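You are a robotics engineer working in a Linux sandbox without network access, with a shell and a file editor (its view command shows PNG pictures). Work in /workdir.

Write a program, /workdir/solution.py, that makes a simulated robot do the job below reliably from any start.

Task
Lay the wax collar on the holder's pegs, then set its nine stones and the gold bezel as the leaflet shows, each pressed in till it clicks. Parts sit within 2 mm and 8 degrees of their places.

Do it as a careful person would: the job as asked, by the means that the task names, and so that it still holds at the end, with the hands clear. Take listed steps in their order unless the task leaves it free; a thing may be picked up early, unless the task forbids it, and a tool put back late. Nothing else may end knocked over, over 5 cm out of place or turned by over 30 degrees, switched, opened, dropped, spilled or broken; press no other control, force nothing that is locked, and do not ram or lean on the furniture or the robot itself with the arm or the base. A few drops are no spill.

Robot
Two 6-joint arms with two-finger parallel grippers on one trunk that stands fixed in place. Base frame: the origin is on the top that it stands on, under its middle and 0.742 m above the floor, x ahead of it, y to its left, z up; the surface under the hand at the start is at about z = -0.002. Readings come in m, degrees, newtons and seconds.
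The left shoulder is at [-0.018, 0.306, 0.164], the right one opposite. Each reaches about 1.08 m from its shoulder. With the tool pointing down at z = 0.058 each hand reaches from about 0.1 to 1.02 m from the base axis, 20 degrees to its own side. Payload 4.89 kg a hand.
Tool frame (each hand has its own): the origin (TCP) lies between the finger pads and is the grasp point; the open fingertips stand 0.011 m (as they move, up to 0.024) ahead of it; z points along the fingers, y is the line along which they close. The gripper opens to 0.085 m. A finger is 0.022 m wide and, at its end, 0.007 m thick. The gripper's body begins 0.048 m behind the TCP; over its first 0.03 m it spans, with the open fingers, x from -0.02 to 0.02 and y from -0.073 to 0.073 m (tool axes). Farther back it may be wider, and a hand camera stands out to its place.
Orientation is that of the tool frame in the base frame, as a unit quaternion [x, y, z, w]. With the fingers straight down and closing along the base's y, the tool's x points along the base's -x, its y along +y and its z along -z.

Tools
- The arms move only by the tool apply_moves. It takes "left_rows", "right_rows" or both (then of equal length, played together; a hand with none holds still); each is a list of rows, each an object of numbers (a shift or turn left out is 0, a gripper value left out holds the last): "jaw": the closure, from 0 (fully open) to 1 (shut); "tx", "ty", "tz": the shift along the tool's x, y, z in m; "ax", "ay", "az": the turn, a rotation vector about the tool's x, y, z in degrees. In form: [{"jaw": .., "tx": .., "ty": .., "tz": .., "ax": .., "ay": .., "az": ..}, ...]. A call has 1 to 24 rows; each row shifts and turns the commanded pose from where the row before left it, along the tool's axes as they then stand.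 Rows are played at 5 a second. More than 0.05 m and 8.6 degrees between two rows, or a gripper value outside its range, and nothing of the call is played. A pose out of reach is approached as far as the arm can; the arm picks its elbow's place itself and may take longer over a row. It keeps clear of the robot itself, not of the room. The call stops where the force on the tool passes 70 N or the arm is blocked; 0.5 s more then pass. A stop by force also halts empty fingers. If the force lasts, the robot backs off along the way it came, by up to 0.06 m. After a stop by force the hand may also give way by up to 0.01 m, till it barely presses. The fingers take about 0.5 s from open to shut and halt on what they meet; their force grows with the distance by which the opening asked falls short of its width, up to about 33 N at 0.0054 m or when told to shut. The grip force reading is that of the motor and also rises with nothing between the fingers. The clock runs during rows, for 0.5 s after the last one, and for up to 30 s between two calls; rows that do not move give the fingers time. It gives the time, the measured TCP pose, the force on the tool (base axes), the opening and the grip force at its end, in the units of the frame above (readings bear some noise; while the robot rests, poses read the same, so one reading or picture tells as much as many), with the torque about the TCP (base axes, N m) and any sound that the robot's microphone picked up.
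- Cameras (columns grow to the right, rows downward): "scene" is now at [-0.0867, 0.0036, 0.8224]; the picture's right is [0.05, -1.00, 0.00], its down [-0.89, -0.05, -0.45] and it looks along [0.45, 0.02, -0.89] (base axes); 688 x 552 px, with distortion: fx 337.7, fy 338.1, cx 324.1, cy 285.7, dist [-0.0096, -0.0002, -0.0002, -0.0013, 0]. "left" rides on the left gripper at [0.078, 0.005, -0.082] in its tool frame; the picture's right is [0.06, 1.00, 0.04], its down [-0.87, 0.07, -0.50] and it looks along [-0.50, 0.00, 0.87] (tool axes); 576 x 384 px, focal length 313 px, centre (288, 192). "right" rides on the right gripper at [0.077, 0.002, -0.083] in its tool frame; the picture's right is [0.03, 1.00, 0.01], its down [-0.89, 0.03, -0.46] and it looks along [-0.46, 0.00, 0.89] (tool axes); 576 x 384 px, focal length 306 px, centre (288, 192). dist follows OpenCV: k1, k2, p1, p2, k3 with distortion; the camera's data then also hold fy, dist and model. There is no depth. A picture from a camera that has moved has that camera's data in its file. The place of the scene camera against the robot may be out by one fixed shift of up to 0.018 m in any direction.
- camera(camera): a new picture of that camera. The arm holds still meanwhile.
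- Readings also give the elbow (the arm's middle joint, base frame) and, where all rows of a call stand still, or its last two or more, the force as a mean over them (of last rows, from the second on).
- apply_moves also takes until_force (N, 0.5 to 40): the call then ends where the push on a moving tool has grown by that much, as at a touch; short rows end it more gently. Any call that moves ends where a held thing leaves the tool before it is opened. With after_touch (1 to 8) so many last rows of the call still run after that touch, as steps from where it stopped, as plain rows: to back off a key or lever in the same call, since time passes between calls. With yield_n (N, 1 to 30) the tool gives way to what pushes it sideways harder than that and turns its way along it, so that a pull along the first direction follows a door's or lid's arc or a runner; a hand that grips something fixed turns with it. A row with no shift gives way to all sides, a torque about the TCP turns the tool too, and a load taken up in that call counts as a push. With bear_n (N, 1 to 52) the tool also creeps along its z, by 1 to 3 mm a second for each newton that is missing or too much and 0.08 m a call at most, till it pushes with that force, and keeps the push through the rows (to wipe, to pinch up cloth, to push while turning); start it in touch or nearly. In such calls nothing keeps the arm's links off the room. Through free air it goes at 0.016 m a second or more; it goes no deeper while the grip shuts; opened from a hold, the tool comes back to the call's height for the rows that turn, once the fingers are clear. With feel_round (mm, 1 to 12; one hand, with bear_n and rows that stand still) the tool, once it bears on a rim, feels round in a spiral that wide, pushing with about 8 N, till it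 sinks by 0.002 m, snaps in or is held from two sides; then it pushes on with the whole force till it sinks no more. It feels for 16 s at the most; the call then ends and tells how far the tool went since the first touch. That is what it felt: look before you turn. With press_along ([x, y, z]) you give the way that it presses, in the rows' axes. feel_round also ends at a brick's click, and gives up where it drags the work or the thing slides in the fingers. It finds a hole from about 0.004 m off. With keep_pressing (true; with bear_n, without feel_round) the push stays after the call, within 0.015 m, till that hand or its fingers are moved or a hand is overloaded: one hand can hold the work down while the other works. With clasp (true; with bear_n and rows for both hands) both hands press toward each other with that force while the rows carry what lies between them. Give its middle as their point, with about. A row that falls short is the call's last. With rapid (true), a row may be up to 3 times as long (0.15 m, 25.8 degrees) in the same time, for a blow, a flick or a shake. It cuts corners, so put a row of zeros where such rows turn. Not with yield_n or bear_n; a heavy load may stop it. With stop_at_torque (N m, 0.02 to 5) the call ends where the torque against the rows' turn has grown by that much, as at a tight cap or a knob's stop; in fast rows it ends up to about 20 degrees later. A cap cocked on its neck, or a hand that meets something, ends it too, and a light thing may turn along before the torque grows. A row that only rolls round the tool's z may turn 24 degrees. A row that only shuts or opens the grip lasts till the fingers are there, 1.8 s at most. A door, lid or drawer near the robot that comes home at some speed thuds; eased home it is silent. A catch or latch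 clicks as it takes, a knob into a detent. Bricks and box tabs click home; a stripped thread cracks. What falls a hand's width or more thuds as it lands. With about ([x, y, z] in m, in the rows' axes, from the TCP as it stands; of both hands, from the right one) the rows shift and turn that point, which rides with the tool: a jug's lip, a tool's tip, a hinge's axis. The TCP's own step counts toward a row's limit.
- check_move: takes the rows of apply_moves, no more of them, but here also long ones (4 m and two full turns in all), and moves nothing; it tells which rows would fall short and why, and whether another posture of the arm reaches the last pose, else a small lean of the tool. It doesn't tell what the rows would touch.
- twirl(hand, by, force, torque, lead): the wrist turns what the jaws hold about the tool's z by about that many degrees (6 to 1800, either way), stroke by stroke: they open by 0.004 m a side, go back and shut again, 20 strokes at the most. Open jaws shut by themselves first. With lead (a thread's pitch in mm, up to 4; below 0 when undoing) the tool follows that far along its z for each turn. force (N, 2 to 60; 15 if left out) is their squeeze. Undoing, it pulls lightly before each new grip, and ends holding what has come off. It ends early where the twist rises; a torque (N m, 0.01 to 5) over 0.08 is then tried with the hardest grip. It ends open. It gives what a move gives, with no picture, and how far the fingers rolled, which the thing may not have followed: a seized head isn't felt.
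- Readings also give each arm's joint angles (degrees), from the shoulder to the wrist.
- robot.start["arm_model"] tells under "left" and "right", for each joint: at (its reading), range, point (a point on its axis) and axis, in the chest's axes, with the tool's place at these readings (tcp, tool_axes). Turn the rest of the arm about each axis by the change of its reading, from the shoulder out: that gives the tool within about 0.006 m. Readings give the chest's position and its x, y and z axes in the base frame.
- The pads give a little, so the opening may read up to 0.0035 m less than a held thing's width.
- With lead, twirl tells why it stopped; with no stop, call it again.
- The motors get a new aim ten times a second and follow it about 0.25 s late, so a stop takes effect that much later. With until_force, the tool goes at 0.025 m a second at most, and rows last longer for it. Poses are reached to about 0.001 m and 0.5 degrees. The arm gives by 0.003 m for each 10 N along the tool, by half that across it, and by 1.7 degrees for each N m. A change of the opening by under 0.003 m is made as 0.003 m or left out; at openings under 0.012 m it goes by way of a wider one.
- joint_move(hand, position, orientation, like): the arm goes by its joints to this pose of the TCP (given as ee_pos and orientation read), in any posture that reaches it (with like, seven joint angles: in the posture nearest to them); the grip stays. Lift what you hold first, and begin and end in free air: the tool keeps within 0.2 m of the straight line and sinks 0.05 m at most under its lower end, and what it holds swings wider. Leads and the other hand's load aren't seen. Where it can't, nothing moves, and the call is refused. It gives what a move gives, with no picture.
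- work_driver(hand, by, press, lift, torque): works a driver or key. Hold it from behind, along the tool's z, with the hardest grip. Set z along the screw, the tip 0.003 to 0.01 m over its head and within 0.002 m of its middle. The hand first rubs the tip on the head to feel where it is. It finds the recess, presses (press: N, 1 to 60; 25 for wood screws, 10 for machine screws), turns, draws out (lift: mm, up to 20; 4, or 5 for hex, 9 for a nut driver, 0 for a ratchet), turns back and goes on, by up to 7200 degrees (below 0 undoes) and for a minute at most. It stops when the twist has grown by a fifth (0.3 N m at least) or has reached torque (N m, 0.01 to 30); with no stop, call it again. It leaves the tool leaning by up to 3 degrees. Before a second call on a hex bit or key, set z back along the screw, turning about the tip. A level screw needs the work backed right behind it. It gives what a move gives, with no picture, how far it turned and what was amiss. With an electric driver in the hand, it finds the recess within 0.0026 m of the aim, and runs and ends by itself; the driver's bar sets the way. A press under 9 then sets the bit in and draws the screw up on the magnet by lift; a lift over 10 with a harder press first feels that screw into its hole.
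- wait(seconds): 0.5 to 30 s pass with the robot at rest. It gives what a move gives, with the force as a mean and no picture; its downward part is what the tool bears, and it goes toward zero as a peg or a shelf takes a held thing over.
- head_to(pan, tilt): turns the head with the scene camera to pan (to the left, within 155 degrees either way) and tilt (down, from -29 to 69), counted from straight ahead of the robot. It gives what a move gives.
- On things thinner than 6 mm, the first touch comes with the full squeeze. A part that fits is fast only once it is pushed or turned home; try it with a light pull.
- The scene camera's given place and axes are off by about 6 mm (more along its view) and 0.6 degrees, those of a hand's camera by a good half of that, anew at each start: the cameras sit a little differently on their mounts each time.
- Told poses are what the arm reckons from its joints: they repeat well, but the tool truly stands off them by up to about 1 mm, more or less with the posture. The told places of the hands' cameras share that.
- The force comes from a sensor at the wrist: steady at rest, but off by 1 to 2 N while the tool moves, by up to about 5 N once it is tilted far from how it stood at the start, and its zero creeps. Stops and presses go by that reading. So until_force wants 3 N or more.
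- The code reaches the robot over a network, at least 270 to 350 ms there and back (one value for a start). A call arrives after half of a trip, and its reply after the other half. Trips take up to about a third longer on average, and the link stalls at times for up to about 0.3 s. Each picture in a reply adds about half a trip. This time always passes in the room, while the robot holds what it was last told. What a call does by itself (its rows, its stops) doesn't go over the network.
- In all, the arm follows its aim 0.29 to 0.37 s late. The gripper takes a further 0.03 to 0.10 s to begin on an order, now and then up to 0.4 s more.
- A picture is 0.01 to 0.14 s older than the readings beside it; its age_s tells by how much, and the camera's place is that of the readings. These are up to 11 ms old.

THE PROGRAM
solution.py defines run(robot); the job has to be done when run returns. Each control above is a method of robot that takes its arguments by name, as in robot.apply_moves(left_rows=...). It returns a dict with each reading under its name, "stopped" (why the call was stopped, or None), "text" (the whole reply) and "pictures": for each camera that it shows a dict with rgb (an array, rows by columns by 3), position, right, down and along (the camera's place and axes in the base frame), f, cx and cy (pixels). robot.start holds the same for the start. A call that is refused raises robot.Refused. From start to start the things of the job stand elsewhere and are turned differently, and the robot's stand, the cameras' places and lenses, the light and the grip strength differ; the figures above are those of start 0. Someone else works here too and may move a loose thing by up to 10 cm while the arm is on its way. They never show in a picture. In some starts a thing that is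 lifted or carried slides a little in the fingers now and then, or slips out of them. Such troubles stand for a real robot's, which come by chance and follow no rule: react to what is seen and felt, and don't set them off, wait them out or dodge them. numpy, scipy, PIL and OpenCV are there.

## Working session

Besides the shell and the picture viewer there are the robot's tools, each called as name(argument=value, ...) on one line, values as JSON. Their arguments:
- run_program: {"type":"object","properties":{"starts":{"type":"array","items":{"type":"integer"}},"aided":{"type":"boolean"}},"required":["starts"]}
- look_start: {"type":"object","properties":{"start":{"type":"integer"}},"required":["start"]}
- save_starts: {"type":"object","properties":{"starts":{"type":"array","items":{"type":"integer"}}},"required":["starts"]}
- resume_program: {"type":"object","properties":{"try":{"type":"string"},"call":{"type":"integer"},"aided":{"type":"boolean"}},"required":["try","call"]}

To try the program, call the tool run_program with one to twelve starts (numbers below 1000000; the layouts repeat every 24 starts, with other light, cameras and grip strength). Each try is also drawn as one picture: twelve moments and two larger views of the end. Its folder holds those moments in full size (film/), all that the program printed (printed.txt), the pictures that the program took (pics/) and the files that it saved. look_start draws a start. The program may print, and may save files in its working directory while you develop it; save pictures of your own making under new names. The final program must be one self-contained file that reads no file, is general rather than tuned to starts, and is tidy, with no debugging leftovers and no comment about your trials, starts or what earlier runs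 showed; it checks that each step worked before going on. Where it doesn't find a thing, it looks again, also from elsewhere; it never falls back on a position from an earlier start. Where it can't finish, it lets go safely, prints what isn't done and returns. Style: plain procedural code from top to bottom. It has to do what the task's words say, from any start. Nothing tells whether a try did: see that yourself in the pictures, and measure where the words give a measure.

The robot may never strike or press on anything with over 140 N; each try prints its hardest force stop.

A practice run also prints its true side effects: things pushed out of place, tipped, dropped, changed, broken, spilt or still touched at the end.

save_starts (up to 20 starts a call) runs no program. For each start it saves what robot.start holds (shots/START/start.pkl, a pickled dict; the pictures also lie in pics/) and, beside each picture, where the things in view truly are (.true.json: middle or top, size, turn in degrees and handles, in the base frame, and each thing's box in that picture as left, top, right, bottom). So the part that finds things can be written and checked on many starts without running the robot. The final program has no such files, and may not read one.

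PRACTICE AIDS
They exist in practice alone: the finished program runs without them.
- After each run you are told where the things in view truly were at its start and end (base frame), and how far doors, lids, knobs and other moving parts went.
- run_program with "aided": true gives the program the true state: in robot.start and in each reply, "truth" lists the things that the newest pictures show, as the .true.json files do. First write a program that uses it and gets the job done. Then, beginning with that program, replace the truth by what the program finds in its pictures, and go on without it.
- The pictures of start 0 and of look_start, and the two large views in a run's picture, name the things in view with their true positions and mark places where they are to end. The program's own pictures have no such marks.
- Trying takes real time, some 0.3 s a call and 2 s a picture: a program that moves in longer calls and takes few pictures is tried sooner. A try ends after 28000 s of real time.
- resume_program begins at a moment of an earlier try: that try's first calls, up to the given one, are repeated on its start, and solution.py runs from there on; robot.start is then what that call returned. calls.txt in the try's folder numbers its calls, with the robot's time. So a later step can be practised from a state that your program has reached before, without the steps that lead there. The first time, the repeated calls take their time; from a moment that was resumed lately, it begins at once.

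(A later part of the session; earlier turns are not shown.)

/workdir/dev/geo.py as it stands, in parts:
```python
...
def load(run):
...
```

run_program(starts=[141,142,143,120,121,122,123,125,126,127,129,130], aided=true)

```text
start 141: the program ran to its end; ended at 815 s after 408 calls; force stops 0; side effects: none; picture: runs/043_start141/film.png
truly, at the start (base frame, m): wax collar model middle [0.36, 0.377, 0.014], turned -142.0 degrees; large oval stone middle [0.411, 0.132, 0.003], turned 87.0 degrees; square stone middle [0.235, 0.004, 0.003], turned -48.0 degrees; square stone middle [0.301, -0.164, 0.009], turned 173.0 degrees; small oval stone middle [0.177, -0.076, 0.003], turned -140.0 degrees; small oval stone middle [0.452, -0.392, 0.003], turned -167.0 degrees; round stone middle [0.433, -0.163, 0.003], turned 48.0 degrees; round stone middle [0.491, -0.353, 0.003], turned 142.0 degrees; small round stone middle [0.21, 0.085, 0.003], turned 19.0 degrees; small round stone middle [0.066, -0.128, 0.003], turned 40.0 degrees; beaded bezel middle [0.263, -0.327, 0.007], turned -166.0 degrees; leaflet middle [0.58, 0.143, 0.137], turned -98.0 degrees; shellac jar middle [0.662, -0.441, 0.046], turned -149.0 degrees; stone sorting board middle [0.304, -0.238, 0.0], turned -84.0 degrees; stone paper carton middle [0.618, 0.54, 0.03], turned -152.0 degrees; model rest middle [0.36, 0.375, 0.004], turned -129.0 degrees
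truly, at the end (base frame, m): wax collar model middle [0.32, 0.067, 0.03], turned -92.0 degrees; large oval stone middle [0.286, 0.067, 0.037], turned 87.0 degrees; square stone middle [0.291, 0.035, 0.036], turned -92.0 degrees; square stone middle [0.293, 0.099, 0.036], turned 179.0 degrees; small oval stone middle [0.307, 0.123, 0.036], turned -91.0 degrees; small oval stone middle [0.304, 0.01, 0.036], turned -91.0 degrees; round stone middle [0.322, -0.009, 0.036], turned 100.0 degrees; round stone middle [0.326, 0.141, 0.036], turned 147.0 degrees; small round stone middle [0.347, 0.153, 0.036], turned 68.0 degrees; small round stone middle [0.343, -0.021, 0.036], turned 32.0 degrees; beaded bezel middle [0.286, 0.067, 0.035], turned -91.0 degrees; leaflet middle [0.58, 0.143, 0.137], turned -98.0 degrees; model rest middle [0.36, 0.375, 0.004], turned -129.0 degrees; stone sorting board middle [0.304, -0.238, 0.0], turned -84.0 degrees
The collar is laid and all parts are in.
VERDICT ok [1.1 0.4 0. ]
calls 408 pictures 70 snaps 10 clock 814.1 cpu 51

start 142: the program ran to its end; ended at 969 s after 477 calls; force stops 0; side effects: none; picture: runs/043_start142/film.png
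truly, at the start (base frame, m): wax collar model middle [0.282, 0.279, 0.012], turned -86.0 degrees; large oval stone middle [0.22, -0.322, 0.0], turned 42.0 degrees; square stone middle [0.405, -0.293, 0.005], turned -27.0 degrees; square stone middle [0.251, -0.176, 0.0], turned -99.0 degrees; small oval stone middle [0.32, 0.124, 0.0], turned -158.0 degrees; small oval stone middle [0.397, -0.447, 0.0], turned -12.0 degrees; round stone middle [0.254, -0.245, 0.0], turned -68.0 degrees; round stone middle [0.439, -0.161, 0.0], turned 139.0 degrees; small round stone middle [0.43, -0.003, 0.0], turned -128.0 degrees; small round stone middle [0.448, -0.35, 0.005], turned 179.0 degrees; beaded bezel middle [0.244, -0.381, -0.002], turned 22.0 degrees; leaflet middle [0.558, 0.103, 0.138], turned -84.0 degrees; stone sorting board middle [0.407, -0.316, -0.003], turned -87.0 degrees; shellac jar middle [0.751, -0.421, 0.046], turned -135.0 degrees; model rest middle [0.282, 0.277, 0.001], turned -97.0 degrees; stone paper carton middle [0.549, 0.463, 0.032], turned -100.0 degrees
truly, at the end (base frame, m): wax collar model middle [0.332, -0.047, 0.026], turned -83.0 degrees; large oval stone middle [0.301, -0.051, 0.032], turned 97.0 degrees; square stone middle [0.302, -0.02, 0.032], turned 7.0 degrees; square stone middle [0.31, -0.081, 0.032], turned -173.0 degrees; small oval stone middle [0.325, -0.102, 0.032], turned -82.0 degrees; small oval stone middle [0.312, 0.005, 0.032], turned 97.0 degrees; round stone middle [0.327, 0.024, 0.032], turned 20.0 degrees; round stone middle [0.345, -0.118, 0.032], turned 49.0 degrees; small round stone middle [0.367, -0.127, 0.032], turned -157.0 degrees; small round stone middle [0.346, 0.038, 0.032], turned -2.0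 degrees; beaded bezel middle [0.301, -0.051, 0.03], turned 97.0 degrees; leaflet middle [0.558, 0.103, 0.138], turned -84.0 degrees; stone sorting board middle [0.407, -0.316, -0.003], turned -87.0 degrees; model rest middle [0.283, 0.278, 0.001], turned -97.0 degrees
The collar is laid and all parts are in.
VERDICT [('round stone', -53.7, [3.0, 0.0, 0.0]), ('small round stone', -68.8, [3.0, 0.0, 0.0])] [1.5 0.1 0. ]
calls 477 pictures 81 snaps 10 clock 968.2 cpu 60

start 143: the program ran to its end; ended at 981 s after 492 calls; force stops 0; side effects: none; picture: runs/043_start143/film.png
truly, at the start (base frame, m): wax collar model middle [0.299, 0.372, 0.016], turned -85.0 degrees; large oval stone middle [0.218, 0.173, 0.005], turned -139.0 degrees; square stone middle [0.338, -0.099, 0.01], turned -31.0 degrees; square stone middle [0.23, 0.099, 0.005], turned 10.0 degrees; small oval stone middle [0.474, 0.102, 0.005], turned 79.0 degrees; small oval stone middle [0.394, -0.099, 0.01], turned 84.0 degrees; round stone middle [0.122, -0.142, 0.005], turned 160.0 degrees; round stone middle [0.19, -0.268, 0.005], turned 90.0 degrees; small round stone middle [0.372, -0.166, 0.01], turned -38.0 degrees; small round stone middle [0.323, -0.332, 0.005], turned -143.0 degrees; beaded bezel middle [0.449, -0.219, 0.003], turned 103.0 degrees; leaflet middle [0.598, 0.14, 0.127], turned -96.0 degrees; shellac jar middle [0.616, -0.327, 0.05], turned -123.0 degrees; stone paper carton middle [0.677, 0.57, 0.036], turned -126.0 degrees; model rest middle [0.295, 0.375, 0.006], turned -90.0 degrees
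truly, at the end (base frame, m): wax collar model middle [0.323, 0.087, 0.03], turned -95.0 degrees; large oval stone middle [0.292, 0.089, 0.037], turned -97.0 degrees; square stone middle [0.3, 0.119, 0.036], turned -5.0 degrees; square stone middle [0.295, 0.059, 0.036], turned 85.0 degrees; small oval stone middle [0.305, 0.035, 0.036], turned 87.0 degrees; small oval stone middle [0.314, 0.141, 0.036], turned 86.0 degrees; round stone middle [0.333, 0.156, 0.036], turned -107.0 degrees; round stone middle [0.321, 0.017, 0.036], turned 48.0 degrees; small round stone middle [0.34, 0.004, 0.036], turned -119.0 degrees; small round stone middle [0.353, 0.166, 0.036], turned -17.0 degrees; beaded bezel middle [0.292, 0.089, 0.035], turned 85.0 degrees; leaflet middle [0.598, 0.14, 0.127], turned -96.0 degrees; stone sorting board middle [0.324, -0.164, 0.002], turned -98.0 degrees; model rest middle [0.295, 0.375, 0.006], turned -90.0 degrees
The collar is laid and all parts are in.
VERDICT [('small round stone', -68.8, [3.0, 0.0, 0.0])] [2.3 0.1 0. ]
calls 492 pictures 87 snaps 10 clock 980.7 cpu 66

start 120: the program ran to its end; ended at 813 s after 398 calls; force stops 0; side effects: none; picture: runs/043_start120/film.png
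truly, at the start (base frame, m): wax collar model middle [0.194, 0.22, 0.015], turned -87.0 degrees; large oval stone middle [0.338, -0.301, 0.01], turned 32.0 degrees; square stone middle [0.198, -0.231, 0.003], turned -154.0 degrees; square stone middle [0.449, -0.284, 0.003], turned -54.0 degrees; small oval stone middle [0.209, -0.11, 0.003], turned 107.0 degrees; small oval stone middle [0.128, -0.207, 0.003], turned -35.0 degrees; round stone middle [0.421, -0.243, 0.003], turned -153.0 degrees; small round stone middle [0.152, -0.044, 0.003], turned 163.0 degrees; small round stone middle [0.429, -0.12, 0.003], turned -3.0 degrees; beaded bezel middle [0.564, -0.302, 0.002], turned 96.0 degrees; leaflet middle [0.527, 0.138, 0.13], turned -97.0 degrees; shellac jar middle [0.619, -0.39, 0.049], turned -99.0 degrees; stone sorting board middle [0.318, -0.275, 0.001], turned -84.0 degrees
truly, at the end (base frame, m): wax collar model middle [0.302, 0.012, 0.029], turned -89.0 degrees; large oval stone middle [0.271, 0.011, 0.036], turned 92.0 degrees; square stone middle [0.275, 0.041, 0.035], turned -89.0 degrees; square stone middle [0.277, -0.019, 0.035], turned 1.0 degrees; small oval stone middle [0.288, 0.065, 0.035], turned 91.0 degrees; small oval stone middle [0.289, -0.042, 0.035], turned 92.0 degrees; round stone middle [0.307, -0.059, 0.035], turned 37.0 degrees; round stone middle [0.305, 0.082, 0.035], turned -86.0 degrees; small round stone middle [0.327, -0.07, 0.035], turned 68.0 degrees; small round stone middle [0.324, 0.094, 0.035], turned -11.0 degrees; beaded bezel middle [0.271, 0.011, 0.034], turned 91.0 degrees; leaflet middle [0.527, 0.138, 0.13], turned -97.0 degrees; model rest middle [0.185, 0.224, 0.005], turned -101.0 degrees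; stone sorting board middle [0.318, -0.275, 0.001], turned -84.0 degrees
The collar is laid and all parts are in.
VERDICT ok [2.6 0.4 0. ]
calls 398 pictures 70 snaps 10 clock 812.2 cpu 49

start 121: the program ran to its end; ended at 1381 s after 732 calls; force stops 0; side effects: none; picture: runs/043_start121/film.png
truly, at the start (base frame, m): wax collar model middle [0.23, 0.419, 0.015], turned -44.0 degrees; large oval stone middle [0.338, -0.035, 0.003], turned 125.0 degrees; square stone middle [0.362, -0.231, 0.008], turned 180.0 degrees; small oval stone middle [0.429, -0.288, 0.003], turned 123.0 degrees; round stone middle [0.32, -0.124, 0.008], turned -19.0 degrees; round stone middle [0.419, -0.016, 0.003], turned -154.0 degrees; small round stone middle [0.403, -0.119, 0.003], turned 135.0 degrees; beaded bezel middle [0.403, -0.355, 0.001], turned -123.0 degrees; leaflet middle [0.571, 0.193, 0.141], turned -85.0 degrees; shellac jar middle [0.674, -0.338, 0.049], turned -64.0 degrees; stone sorting board middle [0.301, -0.171, 0.0], turned -91.0 degrees
truly, at the end (base frame, m): wax collar model middle [0.275, 0.104, 0.029], turned -86.0 degrees; large oval stone middle [0.244, 0.102, 0.035], turned 94.0 degrees; square stone middle [0.247, 0.133, 0.035], turned 94.0 degrees; square stone middle [0.251, 0.072, 0.035], turned -86.0 degrees; small oval stone middle [0.265, 0.05, 0.035], turned 94.0 degrees; small oval stone middle [0.257, 0.156, 0.035], turned -85.0 degrees; round stone middle [0.284, 0.034, 0.035], turned 25.0 degrees; round stone middle [0.274, 0.175, 0.035], turned -69.0 degrees; small round stone middle [0.305, 0.024, 0.035], turned -165.0 degrees; beaded bezel middle [0.244, 0.102, 0.033], turned -85.0 degrees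; leaflet middle [0.571, 0.193, 0.141], turned -85.0 degrees; stone sorting board middle [0.301, -0.171, 0.0], turned -91.0 degrees; model rest middle [0.227, 0.427, 0.004], turned -67.0 degrees
Not done: small round stone
VERDICT [('small round stone', -68.8, [166.0, 0.0, 0.0])] [2.5 0.4 0. ]
calls 732 pictures 182 snaps 9 clock 1380.7 cpu 102

start 122: the program ran to its end; ended at 878 s after 452 calls; force stops 0; side effects: none; picture: runs/043_start122/film.png
truly, at the start (base frame, m): wax collar model middle [0.255, 0.443, 0.016], turned -120.0 degrees; large oval stone middle [0.443, 0.055, 0.005], turned 143.0 degrees; square stone middle [0.16, 0.199, 0.004], turned 8.0 degrees; square stone middle [0.1, -0.252, 0.004], turned -35.0 degrees; small oval stone middle [0.173, -0.007, 0.004], turned 6.0 degrees; small oval stone middle [0.173, -0.139, 0.004], turned 109.0 degrees; round stone middle [0.332, -0.011, 0.004], turned 166.0 degrees; round stone middle [0.267, -0.254, 0.004], turned 88.0 degrees; small round stone middle [0.416, -0.161, 0.004], turned -95.0 degrees; small round stone middle [0.317, -0.061, 0.01], turned 40.0 degrees; beaded bezel middle [0.109, 0.048, 0.003], turned 120.0 degrees; leaflet middle [0.584, 0.214, 0.135], turned -88.0 degrees; shellac jar middle [0.622, -0.339, 0.047], turned -152.0 degrees; model rest middle [0.246, 0.443, 0.006], turned -102.0 degrees; stone sorting board middle [0.312, -0.139, 0.002], turned -97.0 degrees; stone paper carton middle [0.597, 0.648, 0.034], turned -128.0 degrees
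truly, at the end (base frame, m): wax collar model middle [0.283, 0.133, 0.031], turned -89.0 degrees; large oval stone middle [0.25, 0.132, 0.038], turned 93.0 degrees; square stone middle [0.256, 0.101, 0.037], turned -89.0 degrees; square stone middle [0.255, 0.164, 0.037], turned 1.0 degrees; small oval stone middle [0.268, 0.187, 0.037], turned 92.0 degrees; small oval stone middle [0.269, 0.078, 0.037], turned 90.0 degrees; round stone middle [0.285, 0.206, 0.037], turned 114.0 degrees; round stone middle [0.288, 0.06, 0.037], turned 143.0 degrees; small round stone middle [0.306, 0.218, 0.037], turned -103.0 degrees; small round stone middle [0.308, 0.048, 0.037], turned -10.0 degrees; beaded bezel middle [0.25, 0.132, 0.036], turned 91.0 degrees; leaflet middle [0.584, 0.214, 0.135], turned -88.0 degrees; stone sorting board middle [0.312, -0.139, 0.002], turned -97.0 degrees; model rest middle [0.246, 0.444, 0.006], turned -102.0 degrees
The collar is laid and all parts are in.
VERDICT ok [1.5 0.3 0. ]
calls 452 pictures 77 snaps 10 clock 876.9 cpu 54

start 123: the program ran to its end; ended at 943 s after 449 calls; force stops 0; side effects: none; picture: runs/043_start123/film.png
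truly, at the start (base frame, m): wax collar model middle [0.321, 0.326, 0.016], turned 110.0 degrees; large oval stone middle [0.351, 0.044, 0.005], turned 155.0 degrees; square stone middle [0.321, -0.126, 0.004], turned -178.0 degrees; square stone middle [0.31, -0.273, 0.011], turned 92.0 degrees; small oval stone middle [0.217, -0.418, 0.004], turned -48.0 degrees; small oval stone middle [0.359, -0.123, 0.004], turned 11.0 degrees; round stone middle [0.246, -0.189, 0.011], turned -161.0 degrees; round stone middle [0.366, -0.298, 0.004], turned 145.0 degrees; small round stone middle [0.304, -0.056, 0.004], turned 98.0 degrees; shellac jar middle [0.583, -0.364, 0.046], turned -148.0 degrees; leaflet middle [0.523, -0.061, 0.142], turned -89.0 degrees; stone sorting board middle [0.236, -0.272, 0.002], turned -102.0 degrees; model rest middle [0.303, 0.302, 0.006], turned -58.0 degrees
truly, at the end (base frame, m): wax collar model middle [0.214, 0.005, 0.031], turned -88.0 degrees; large oval stone middle [0.182, 0.004, 0.037], turned -89.0 degrees; square stone middle [0.188, -0.026, 0.037], turned 92.0 degrees; square stone middle [0.186, 0.035, 0.037], turned 92.0 degrees; small oval stone middle [0.198, 0.059, 0.037], turned 92.0 degrees; small oval stone middle [0.202, -0.049, 0.037], turned -87.0 degrees; round stone middle [0.22, -0.066, 0.037], turned -136.0 degrees; round stone middle [0.215, 0.077, 0.037], turned -146.0 degrees; small round stone middle [0.235, 0.089, 0.037], turned 121.0 degrees; small round stone middle [0.241, -0.077, 0.037], turned 30.0 degrees; beaded bezel middle [0.182, 0.004, 0.035], turned 92.0 degrees; leaflet middle [0.523, -0.061, 0.142], turned -89.0 degrees; stone sorting board middle [0.236, -0.272, 0.002], turned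 -102.0 degrees; model rest middle [0.303, 0.302, 0.006], turned -58.0 degrees
The collar is laid and all parts are in.
VERDICT ok [1.4 0.2 0. ]
calls 449 pictures 76 snaps 10 clock 942.5 cpu 54

start 125: the program ran to its end; ended at 908 s after 466 calls; force stops 0; side effects: none; picture: runs/043_start125/film.png
truly, at the start (base frame, m): 
truly, at the end (base frame, m): 
The collar is laid and all parts are in.
VERDICT ok [2.  0.2 0. ]
calls 466 pictures 82 snaps 10 clock 907.9 cpu 56

start 126: the program ran to its end; ended at 1009 s after 490 calls; force stops 0; side effects: none; picture: runs/043_start126/film.png
truly, at the start (base frame, m): large oval stone middle [0.176, -0.126, 0.012], turned -148.0 degrees; square stone middle [0.419, -0.353, 0.005], turned 7.0 degrees; square stone middle [0.078, -0.202, 0.005], turned -171.0 degrees; small oval stone middle [0.096, -0.259, 0.005], turned -1.0 degrees; small oval stone middle [0.359, -0.047, 0.005], turned -58.0 degrees; round stone middle [0.218, -0.245, 0.011], turned -83.0 degrees; round stone middle [0.421, -0.184, 0.005], turned -23.0 degrees; small round stone middle [0.275, -0.092, 0.011], turned 101.0 degrees; small round stone middle [0.35, -0.257, 0.005], turned 19.0 degrees; beaded bezel middle [0.12, -0.048, 0.004], turned -40.0 degrees; shellac jar middle [0.526, -0.362, 0.051], turned -76.0 degrees; leaflet middle [0.521, 0.128, 0.138], turned -99.0 degrees; talc jar middle [0.521, -0.667, 0.051], turned -90.0 degrees
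truly, at the end (base frame, m): wax collar model middle [0.239, 0.085, 0.032], turned -95.0 degrees; large oval stone middle [0.207, 0.087, 0.038], turned -94.0 degrees; square stone middle [0.215, 0.118, 0.038], turned 85.0 degrees; square stone middle [0.21, 0.056, 0.038], turned -95.0 degrees; small oval stone middle [0.229, 0.14, 0.038], turned 83.0 degrees; small oval stone middle [0.221, 0.032, 0.038], turned 87.0 degrees; round stone middle [0.237, 0.012, 0.038], turned -20.0 degrees; round stone middle [0.248, 0.157, 0.038], turned 38.0 degrees; small round stone middle [0.256, -0.001, 0.038], turned 45.0 degrees; small round stone middle [0.27, 0.167, 0.038], turned 65.0 degrees; beaded bezel middle [0.207, 0.087, 0.036], turned -94.0 degrees; leaflet middle [0.521, 0.128, 0.138], turned -99.0 degrees; model rest middle [0.296, 0.353, 0.006], turned -140.0 degrees; stone sorting board middle [0.243, -0.171, 0.003], turned -92.0 degrees
The collar is laid and all parts are in.
VERDICT ok [1.9 0.4 0. ]
calls 490 pictures 83 snaps 10 clock 1008.0 cpu 67

start 127: the program ran to its end; ended at 867 s after 416 calls; force stops 0; side effects: none; picture: runs/043_start127/film.png
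truly, at the start (base frame, m): wax collar model middle [0.284, 0.33, 0.008], turned -65.0 degrees; large oval stone middle [0.078, 0.042, -0.002], turned 146.0 degrees; square stone middle [0.123, 0.118, -0.003], turned -150.0 degrees; square stone middle [0.249, -0.391, -0.003], turned -151.0 degrees; small oval stone middle [0.393, 0.174, -0.003], turned 33.0 degrees; small oval stone middle [0.124, -0.026, -0.003], turned -49.0 degrees; round stone middle [0.311, -0.145, -0.003], turned 121.0 degrees; round stone middle [0.169, -0.049, -0.003], turned -152.0 degrees; small round stone middle [0.333, -0.38, -0.003], turned 116.0 degrees; small round stone middle [0.291, -0.073, -0.003], turned 2.0 degrees; beaded bezel middle [0.138, -0.164, 0.001], turned -58.0 degrees; shellac jar middle [0.555, -0.369, 0.039], turned -137.0 degrees; leaflet middle [0.516, 0.017, 0.134], turned -96.0 degrees; stone paper carton middle [0.583, 0.554, 0.029], turned -49.0 degrees
truly, at the end (base frame, m): wax collar model middle [0.238, 0.073, 0.024], turned -97.0 degrees; large oval stone middle [0.205, 0.077, 0.031], turned -97.0 degrees; square stone middle [0.207, 0.045, 0.03], turned 173.0 degrees; square stone middle [0.214, 0.108, 0.03], turned 174.0 degrees; small oval stone middle [0.23, 0.131, 0.03], turned 85.0 degrees; small oval stone middle [0.217, 0.019, 0.03], turned -93.0 degrees; round stone middle [0.233, -0.001, 0.03], turned 153.0 degrees; round stone middle [0.25, 0.147, 0.03], turned 163.0 degrees; small round stone middle [0.272, 0.156, 0.03], turned -154.0 degrees; small round stone middle [0.253, -0.015, 0.03], turned 64.0 degrees; beaded bezel middle [0.205, 0.077, 0.029], turned -95.0 degrees; leaflet middle [0.516, 0.017, 0.134], turned -96.0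 degrees; model rest middle [0.28, 0.329, -0.002], turned -70.0 degrees; stone sorting board middle [0.157, -0.207, -0.006], turned -64.0 degrees
The collar is laid and all parts are in.
VERDICT ok [1.8 0.1 0. ]
calls 416 pictures 74 snaps 10 clock 866.4 cpu 57

start 129: the program ran to its end; ended at 943 s after 472 calls; force stops 1, the hardest at 70 N; side effects: none; picture: runs/043_start129/film.png
truly, at the start (base frame, m): wax collar model middle [0.348, -0.254, 0.011], turned 97.0 degrees; large oval stone middle [0.222, -0.33, 0.0], turned -177.0 degrees; square stone middle [0.352, -0.42, 0.0], turned -139.0 degrees; square stone middle [0.232, -0.131, 0.0], turned 145.0 degrees; small oval stone middle [0.383, 0.148, 0.0], turned 70.0 degrees; small oval stone middle [0.12, -0.202, 0.0], turned 13.0 degrees; round stone middle [0.229, 0.066, 0.0], turned 167.0 degrees; round stone middle [0.168, -0.273, 0.0], turned 132.0 degrees; small round stone middle [0.19, 0.314, 0.006], turned 7.0 degrees; small round stone middle [0.416, 0.065, 0.0], turned -10.0 degrees; beaded bezel middle [0.461, -0.439, -0.002], turned 167.0 degrees; shellac jar middle [0.676, -0.494, 0.046], turned -107.0 degrees; leaflet middle [0.584, -0.118, 0.136], turned -85.0 degrees; model rest middle [0.347, -0.254, 0.001], turned 101.0 degrees; talc jar middle [0.625, -0.777, 0.046], turned -144.0 degrees
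truly, at the end (base frame, m): wax collar model middle [0.324, -0.001, 0.026], turned -91.0 degrees; large oval stone middle [0.292, 0.0, 0.033], turned -91.0 degrees; square stone middle [0.298, 0.031, 0.032], turned -91.0 degrees; square stone middle [0.297, -0.031, 0.032], turned 179.0 degrees; small oval stone middle [0.309, -0.055, 0.032], turned 89.0 degrees; small oval stone middle [0.311, 0.054, 0.032], turned 90.0 degrees; round stone middle [0.329, 0.072, 0.032], turned -158.0 degrees; round stone middle [0.327, -0.073, 0.032], turned 155.0 degrees; small round stone middle [0.347, -0.085, 0.032], turned -45.0 degrees; small round stone middle [0.349, 0.083, 0.032], turned 12.0 degrees; beaded bezel middle [0.292, 0.0, 0.031], turned -90.0 degrees; leaflet middle [0.584, -0.118, 0.136], turned -85.0 degrees; model rest middle [0.347, -0.254, 0.001], turned 101.0 degrees; stone sorting board middle [0.255, 0.305, -0.003], turned 49.0 degrees
The collar is laid and all parts are in.
VERDICT ok [1.4 0.5 0. ]
calls 472 pictures 80 snaps 10 clock 942.1 cpu 55

start 130: the program ran to its end; ended at 1084 s after 547 calls; force stops 0; side effects: none; picture: runs/043_start130/film.png
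truly, at the start (base frame, m): wax collar model middle [0.238, 0.4, 0.016], turned -102.0 degrees; large oval stone middle [0.138, 0.124, 0.005], turned -38.0 degrees; square stone middle [0.074, 0.101, 0.005], turned 157.0 degrees; square stone middle [0.162, 0.178, 0.005], turned -164.0 degrees; small oval stone middle [0.346, -0.121, 0.005], turned -140.0 degrees; round stone middle [0.336, -0.299, 0.005], turned -20.0 degrees; round stone middle [0.396, 0.08, 0.005], turned -58.0 degrees; small round stone middle [0.115, 0.009, 0.005], turned -76.0 degrees; small round stone middle [0.379, 0.128, 0.005], turned 1.0 degrees; beaded bezel middle [0.112, -0.114, 0.003], turned 42.0 degrees; leaflet middle [0.558, 0.105, 0.14], turned -92.0 degrees; stone paper carton middle [0.622, 0.642, 0.036], turned -55.0 degrees; shellac jar middle [0.568, -0.359, 0.049], turned -152.0 degrees
truly, at the end (base frame, m): wax collar model middle [0.269, 0.137, 0.032], turned -95.0 degrees; large oval stone middle [0.236, 0.14, 0.039], turned -95.0 degrees; square stone middle [0.244, 0.172, 0.039], turned -95.0 degrees; square stone middle [0.239, 0.107, 0.039], turned 175.0 degrees; small oval stone middle [0.259, 0.195, 0.039], turned -94.0 degrees; small oval stone middle [0.25, 0.082, 0.039], turned -95.0 degrees; round stone middle [0.279, 0.212, 0.039], turned 42.0 degrees; round stone middle [0.267, 0.062, 0.039], turned -9.0 degrees; small round stone middle [0.287, 0.048, 0.039], turned -56.0 degrees; small round stone middle [0.301, 0.222, 0.039], turned 33.0 degrees; beaded bezel middle [0.236, 0.14, 0.037], turned 86.0 degrees; leaflet middle [0.558, 0.105, 0.14], turned -92.0 degrees; model rest middle [0.237, 0.408, 0.006], turned -114.0 degrees; stone sorting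 board middle [0.271, -0.197, 0.002], turned -135.0 degrees
The collar is laid and all parts are in.
VERDICT [('small round stone', 68.8, [3.0, 0.0, 0.0])] [2.3 0.1 0. ]
calls 547 pictures 94 snaps 10 clock 1083.5 cpu 66
```

```bash
cd /workdir/dev && python dig.py '043_*' | cut -c1-420 | grep -v "FEEL \*SNAP$" | head -70
```

```text
== /workdir/runs/043_start120
== /workdir/runs/043_start121
237 small oval -37.4 [R f.93 .93 take<-0.8 -0.0 27.9> .79 h-2.6 seat SLID1.1 .93 h2.1 p
263 round 53.70 [R f.85 .84 take<0.2 -0.0 27.6> .85 h-3.9 seat .71 h2.5 FEEL p
340 small round -68. [R f.92 .91 take<-7.8 0.0 20.2>t17 .90 h2.4 PUTDOWN X !LOST357 [- [- f.43/T89 f.00 [- f.00 [- f.00 [- f.49/T43 f.00 [- [- [- f.00 SWEEP [- f.00 [- f.00 [- f.00 [- f.44/T49 f.00 [- [- f.00 [- [- f.48/T37 f.00 SWEEP [- f.40 [- f.00 [- f.00 [- f.52/T64 f.00 [- f.00 [- [- [- f.49/T81 f.00 SWEEP [- f.00 [- [- f.00 [- [- f.00 [- [- f.00 [-
== /workdir/runs/043_start122
75 lay_coll < locl .90 .90 taker .90 h-0.7 light locr .89 .89 X taker .85 h-1.5 light carryr .94 h0.7 locr .93 .93
235 square -20.20 [L f.93 take-FAIL .00 [- [L f.95 take<0.9 0.0 27.7> .93 h-2.8 seat .55 h2.0 p
== /workdir/runs/043_start123
141 gold bezel 0.00 [L f.71 take-FAIL .47 h-9.6 [L f.77 take<-0.0 0.0 27.0> .64 h-4.4 seat .66 h1.2 p
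263 small oval -37.4 [R f.97 .97 take<6.6 0.0 27.2>t25 .96 h-0.8 PUTDOWN h-0.7 [R f.94 .93 take<-0.2 -0.0 27.7> .80 h-3.3 seat .94 h1.6 p
== /workdir/runs/043_start125
191 square -20.20 [R f.95 .94 take<-9.6 -0.0 27.8> .89 h-4.0 PUTDOWN h0.2 [R f.88 take<-0.4 0.0 27.8> .85 h-2.3 seat .72 h1.8 p
290 small oval -37.4 [L f.82 take<8.3 0.0 27.6> .51 h-4.1 PUTDOWN h0.1 [L f.92 .91 take<0.3 -0.0 27.3> .82 h-2.4 seat .84 h2.1 p
== /workdir/runs/043_start126
165 square 20.20 [L f.83 .83 take<-0.5 0.0 27.7> .80 h-2.9 seat SLID1.4 .58 h1.4 p
192 square -20.20 [L f.92 .91 take<0.3 -0.0 27.9> .81 h-2.7 seat SLID1.4 .83 h1.2 p
219 small oval 37.45 [L f.89 .88 take<0.2 0.0 27.8> .77 h-2.3 PUTDOWN h0.8 [L f.89/T24 take<-7.9 0.0 26.6>t23 .84 h0.2 PUTDOWN h1.3 [L f.89 .88 take<-0.3 0.0 27.5> .79 h-2.3 seat SLID1.6 .70 h1.4 p
292 small oval -37.4 [L f.87 .87 take<-0.6 -0.0 27.8> X .75 h-2.1 PUTDOWN h0.7 [L f.93 .92 take<0.5 0.0 27.6> .90 h-3.0 seat .76 h1.3 p
368 round -53.70 [L f.88 .87 take<0.8 -0.0 27.4>t12 .71 h-0.4 PUTDOWN h1.0 [L f.88 .88 take<-0.3 -0.0 27.7> .52 h-2.4 seat .69 h1.6 p
== /workdir/runs/043_start127
295 round 53.70 [R f.84 .84 take<0.3 -0.0 27.5> .79 h-2.0 seat SLID1.4 .63 h2.4 p
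== /workdir/runs/043_start129
139 gold bezel 0.00 [R f.86 take<-0.2 0.0 25.7> .93 h-4.6 seat-FAIL X !LOST158 [- [R f.88 take<0.3 -0.0 25.7> .94 h-4.0 seat .73 h2.4 p top h1.4 p !STOP198 *SNAP
202 square 20.20 [R f.93 take<-0.3 0.0 27.4> .89 h-3.3 seat-FAIL X !LOST219 [- [R f.93 .93 take<0.1 -0.0 27.3> .85 h-3.2 PUTDOWN h1.0 [R f.93 .93 take<0.0 0.0 27.8> .87 h-3.0 seat .70 h1.7 p
== /workdir/runs/043_start130
75 lay_coll < locr .88 .88 taker .90 h-1.2 light locr .87 .87 taker .84 h-1.3 light carryr X .88 X .88 X .87 X .88 h-15.6 locr .88 .88 taker .90 h-1.7 light carryr .98 h-0.0 locr .91 .91
190 gold bezel 0.00 [R f.85 take<-0.5 -0.0 26.7> .83 h-4.7 seat .72 h1.5 p top h0.7 p !LOST226
281 small oval 37.45 [L f.88 .87 take-FAIL .88 h2.0 [L f.87 .86 take<6.8 -0.0 26.7>t24 .69 h-0.4 PUTDOWN h-0.3 [L f.87 .86 take<0.2 -0.0 28.0> .88 h-3.0 seat .76 h2.2 p
347 small oval -37.4 [R f.96 .95 take-FAIL .12 [- [R f.94 .93 take-FAIL .89 h4.1 [R f.96 .95 take<0.2 0.0 28.0> .79 h-3.5 PUTDOWN h-0.1 [R f.97 .97 take<0.5 0.0 27.4> .96 h-3.0 seat .92 h1.7 p
== /workdir/runs/043_start141
169 square 20.20 [L f.97 .96 take<-0.1 -0.0 27.4> .92 h-3.5 PUTDOWN h0.8 [L f.95 take<0.2 -0.0 27.7> .91 h-2.4 seat .68 h2.3 p
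== /workdir/runs/043_start142
271 round 53.70 [R f.95/T19 take<-7.3 0.0 26.0>t18 .79 h0.0 PUTDOWN h-0.9 [R f.94/T15 .78 take<-7.0 -0.0 25.4>t10 .78 h-0.6 PUTDOWN h-0.3 [R f.95/T18 take<-7.3 -0.0 26.8>t18 .79 h0.4 PUTDOWN h-1.6 [R f.94/T19 take<-7.2 -0.0 26.3>t19 .72 h0.1 PUTDOWN h-1.1 [R f.91 .90 take<-0.3 -0.0 27.9> .74 h-2.8 seat .60 h1.9 p
== /workdir/runs/043_start143
137 gold bezel 0.00 [R f.80 take-FAIL .21 [- [R f.88 take<-0.3 0.0 26.4> .90 h-4.2 seat .81 h1.6 p top h0.9 p !LOST193
246 small oval 37.45 [R f.90 take<-0.2 0.0 27.8> .64 h-2.9 PUTDOWN h-0.3 [R f.91 .91 take<-0.1 0.0 27.8> .84 h-2.6 seat .94 h1.6 p
```

View /workdir/runs/043_start121/film.png

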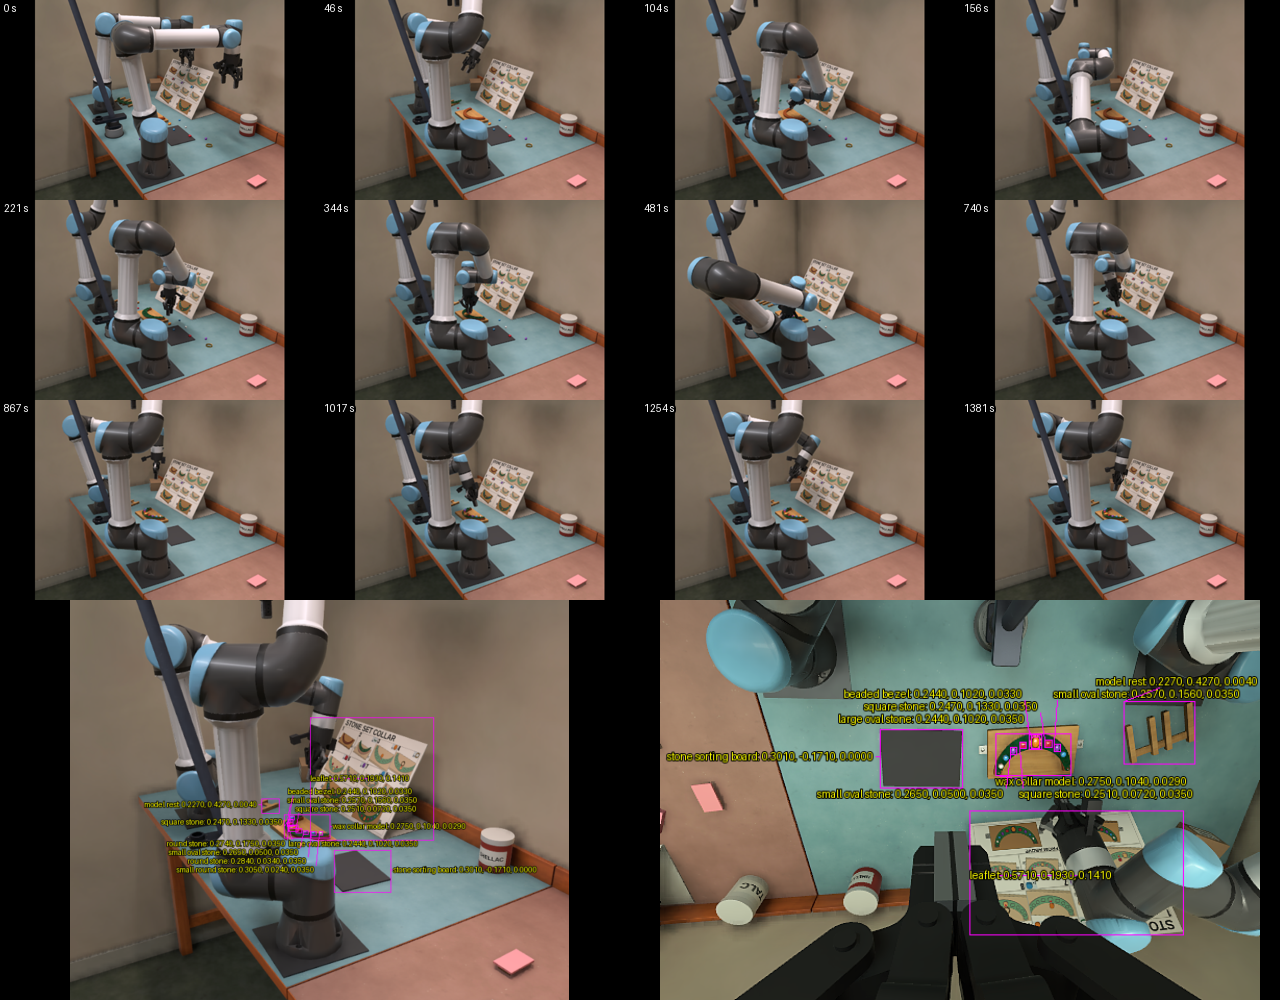

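```bash
cd /workdir/runs/043_start121 && awk '$1>=340 && $1<=375' trace.txt | cut -c1-260 | head -60; cd /workdir/dev; python - <<'E'
import pickle
L=pickle.load(open('/workdir/runs/043_start121/log.pkl','rb'))
last=None
for i,l in enumerate(L):
    if isinstance(l[2],dict) and l[2].get('truth'):
        s=[(t['centre'],t['tilt']) for t in l[2]['truth'] if t['name']=='small round stone']
        if s!=last and s: print(i,s); last=s
E
```

```text
 340 set_part(small round stone -68.80) -> False
 340  check_sighting(small round stone [404.0, -120.0, 5.33]) -> (right <402.7 -118.5 5.0 y-180.0 t0.0> view)
 340   look_at(right [404.0, -120.0, 5.33] 170 163.20 15) -> view
 340    open_to(right 0) -> None | <305.7 23.6 87.1 y163.2 t0.1> F[0.2, -0.8, -0.1] op0.0 g64.3  
 341    travel(right <358.5 -98.5 83.6 y163.2 t15.0>) -> True | <358.6 -98.7 83.3 y163.3 t14.8> F[-1.0, -0.7, -0.8] op0.0 g63.7  
 344   spot_parts((view) small round stone [..]) -> ((0.49 [403.0, -119.0, 5.33]) (0.49 [346.0, -53.0, 5.33]))
 344   look_at(right [403.0, -119.0, 5.33] 165 163.32 -25 (view)) -> view
 344    travel(right <413.7 -115.1 93.6 y163.3 t25.0>) -> True | <413.6 -114.6 93.9 y163.3 t24.5> F[0.6, 0.0, 0.4] op0.0 g64.5  
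 347   locate_part((view view) small round stone [403.0, -119.0, 5.33]) -> {pose:<402.8 -118.5 -3.0 y-0.0 t0.0> scale:1.00 match:0.92 leeway:0}
 347   glints((view view) small round stone <402.8 -118.5 -3.0 y-0.0 t0.0>) -> [0.3499999940395355, 0.5699999928474426]
 347   right_way_up((view view) small round stone {pose:<402.8 -118.5 -3.0 y-0.0 t0.0> scale:1.00 match:0.92 leeway:0}) -> <402.7 -118.5 5.0 y-180.0 t0.0>
 347    glints((view view) small round stone <402.8 -118.5 -3.0 y-0.0 t0.0>) -> [0.3499999940395355, 0.5699999928474426]
 347    fit_outline((view view) outline <402.8 -118.5 4.7 y-180.0 t0.0>) -> {pose:<402.7 -118.5 5.0 y-180.0 t0.0> scale:1.00 match:0.91}
 347  take_part(right small round stone <402.7 -118.5 5.0 y-180.0 t0.0> view) -> <-7.8 0.0 20.2 y0.2 t17.1>
 347   open_to(right 17.84) -> None | <413.6 -114.6 93.9 y163.3 t24.5> F[0.7, -0.2, 0.7] op18.2 g0.2  
 348   travel(right <422.9 -118.5 43.5 y-180.0 t17.0>) -> True | <422.8 -118.6 43.4 y179.8 t17.1> F[0.5, -0.4, 1.7] op18.2 g0.1  
 350    glide(right <422.9 -118.5 43.5 y-180.0 t17.0>) -> True | <422.8 -118.6 43.4 y179.8 t17.1> F[0.5, -0.4, 1.7] op18.2 g0.1  
 352   fit_outline((view) outline <402.7 -118.5 5.0 y-180.0 t0.0>) -> {pose:<402.3 -118.7 5.1 y-180.0 t0.0> scale:1.00 match:0.90}
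 352   glide(right <416.0 -118.7 30.6 y-180.0 t17.0> 8.00) -> True | <415.9 -119.0 30.6 y179.8 t17.1> F[-0.1, 0.4, 0.7] op18.2 g0.1  
 353   lower_until_touch(right <416.0 -118.7 21.6 y-180.0 t17.0> 10) -> 2.41
 353    glide(right <416.0 -118.7 11.6 y-180.0 t17.0> 1.50 until_force=3) -> False | <416.3 -118.8 24.0 y179.8 t17.1> F[0.8, 0.4, 1.0] op18.2 g0.2  d): the force on the tool changed by as much as 
 354   height_error(right small round stone <402.3 -118.7 5.1 y-180.0 t0.0>) -> 3.03
 354   glide(right <416.0 -118.7 24.6 y-180.0 t17.0> 5.00) -> True | <416.3 -118.7 24.0 y-179.8 t17.1> F[0.9, -0.1, 0.8] op18.2 g0.1  
 355   open_to(right 0) -> None | <415.7 -119.6 25.2 y-179.8 t17.1> F[0.9, 0.2, 0.6] op10.9 g79.7  
 356   glide(right <423.4 -118.7 49.4 y-179.9 t17.0> 8.00) -> True | <422.9 -118.8 49.3 y-179.8 t17.1> F[0.2, 0.0, 0.2] op10.9 g79.7  
 357  put_down(right small round stone <-7.8 0.0 20.2 y0.2 t17.1>) -> [201.6, -33.7, 5.33]
 357   travel(right <161.7 -26.8 28.3 y120.2 t74.0>) -> False | <201.6 -33.7 87.2 y114.2 t65.8> F[0.2, 1.9, 1.9] op0.0 g63.1  nd): the held thing left the tool; the commanded
 360  check_sighting(small round stone [201.6, -33.7, 5.33]) -> None
 360   look_at(right [201.6, -33.7, 5.33] 170 114.16 15) -> view
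 360    travel(right <188.4 14.9 84.0 y114.2 t15.0>) -> True | <188.7 14.7 84.0 y114.4 t14.9> F[-1.1, -0.7, 0.3] op0.0 g63.0  
 363   spot_parts((view) small round stone [..]) -> ((0.14 [215.6, 8.3, 5.33]) (0.12 [213.6, 25.3, 5.33]))
 363   look_at(right [201.6, -33.7, 5.33] 280 204.39 15) -> view
 363    travel(right <151.1 -40.1 195.5 y-155.6 t15.0>) -> True | <150.8 -40.1 195.9 y-155.8 t14.9> F[-1.2, -1.6, -1.8] op0.0 g63.6  
 366   spot_parts((view view) small round stone [..]) -> (10)
 366  check_sighting(small round stone [318.6, 35.3, 19.7]) -> None
 366   look_at(right [318.6, 35.3, 19.7] 170 -155.78 15) -> view
 366    travel(right <270.1 21.5 98.0 y-155.8 t15.0>) -> True | <270.2 20.7 97.9 y-155.8 t14.9> F[-1.4, -1.7, -1.0] op0.0 g64.1  
 369   spot_parts((view) small round stone [..]) -> ((1.13 [305.6, 24.3, 34.15]) (1.03 [264.6, 50.3, 34.15]) (0.58 [254.6, 70.3, 34.15]) (0.54 [296.6, 37.3, 34.15]) (0.41 [262.6, -33.7, 5.33]))
 369   look_at(right [296.6, 37.3, 34.15] 165 -155.78 -25 (view)) -> view
 369    travel(right <301.7 47.8 122.3 y-155.8 t25.0>) -> True | <301.7 47.9 122.8 y-155.8 t24.9> F[0.4, 0.0, 1.4] op0.0 g63.3  
 372   locate_part((view view) small round stone [296.6, 37.3, 34.15]) -> {pose:<293.9 35.9 22.6 y-92.4 t89.1> scale:1.00 match:0.43 leeway:25}
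 372   glints((view view) small round stone <293.9 35.9 22.6 y-92.4 t89.1>) -> [0.4300000071525574, 0.699999988079071]
 372   look_at(right [296.6, 37.3, 34.15] 165 -65.78 -20 (view view)) -> view
 372    travel(right <289.3 35.3 122.6 y-65.8 t20.0>) -> True | <289.8 35.1 122.9 y-65.7 t20.0> F[-0.5, -0.2, 0.4] op0.0 g63.4  
0 [([0.403, -0.119, 0.003], 0)]
17 [([0.403, -0.119, 0.003], 0), ([0.16, 0.08, 0.003], 0)]
329 [([0.403, -0.119, 0.003], 0), ([0.161, 0.079, 0.003], 0)]
330 [([0.403, -0.119, 0.003], 0), ([0.161, 0.079, 0.027], 0)]
332 [([0.403, -0.119, 0.003], 0), ([0.306, 0.024, 0.052], 0)]
334 [([0.403, -0.119, 0.003], 0), ([0.306, 0.025, 0.041], 0)]
335 [([0.403, -0.119, 0.003], 0), ([0.305, 0.024, 0.036], 0)]
336 [([0.403, -0.119, 0.003], 0), ([0.305, 0.024, 0.035], 0)]
355 [([0.403, -0.12, 0.003], 0), ([0.305, 0.024, 0.035], 0)]
356 [([0.41, -0.119, 0.028], 0), ([0.305, 0.024, 0.035], 0)]
357 [([0.41, -0.119, 0.027], 0), ([0.305, 0.024, 0.035], 0)]
358 [([0.265, -0.067, 0.069], 59), ([0.305, 0.024, 0.035], 0)]
359 [([0.251, -0.654, 0.004], 111), ([0.305, 0.024, 0.035], 0)]
360 [([0.348, -0.819, 0.003], 132), ([0.305, 0.024, 0.035], 0)]
361 [([0.439, -0.895, 0.003], 136), ([0.305, 0.024, 0.035], 0)]
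458 [([0.439, -0.895, 0.003], 136)]
461 [([0.439, -0.895, 0.003], 136), ([0.305, 0.024, 0.035], 0)]
470 [([0.439, -0.895, 0.003], 136)]
486 [([0.439, -0.895, 0.003], 136), ([0.305, 0.024, 0.035], 0)]
489 [([0.439, -0.895, 0.003], 136)]
492 [([0.439, -0.895, 0.003], 136), ([0.305, 0.024, 0.035], 0)]
495 [([0.439, -0.895, 0.003], 136)]
504 [([0.439, -0.895, 0.003], 136), ([0.305, 0.024, 0.035], 0)]
514 [([0.439, -0.895, 0.003], 136)]
517 [([0.439, -0.895, 0.003], 136), ([0.305, 0.024, 0.035], 0)]
540 [([0.439, -0.895, 0.003], 136)]
543 [([0.439, -0.895, 0.003], 136), ([0.305, 0.024, 0.035], 0)]
```

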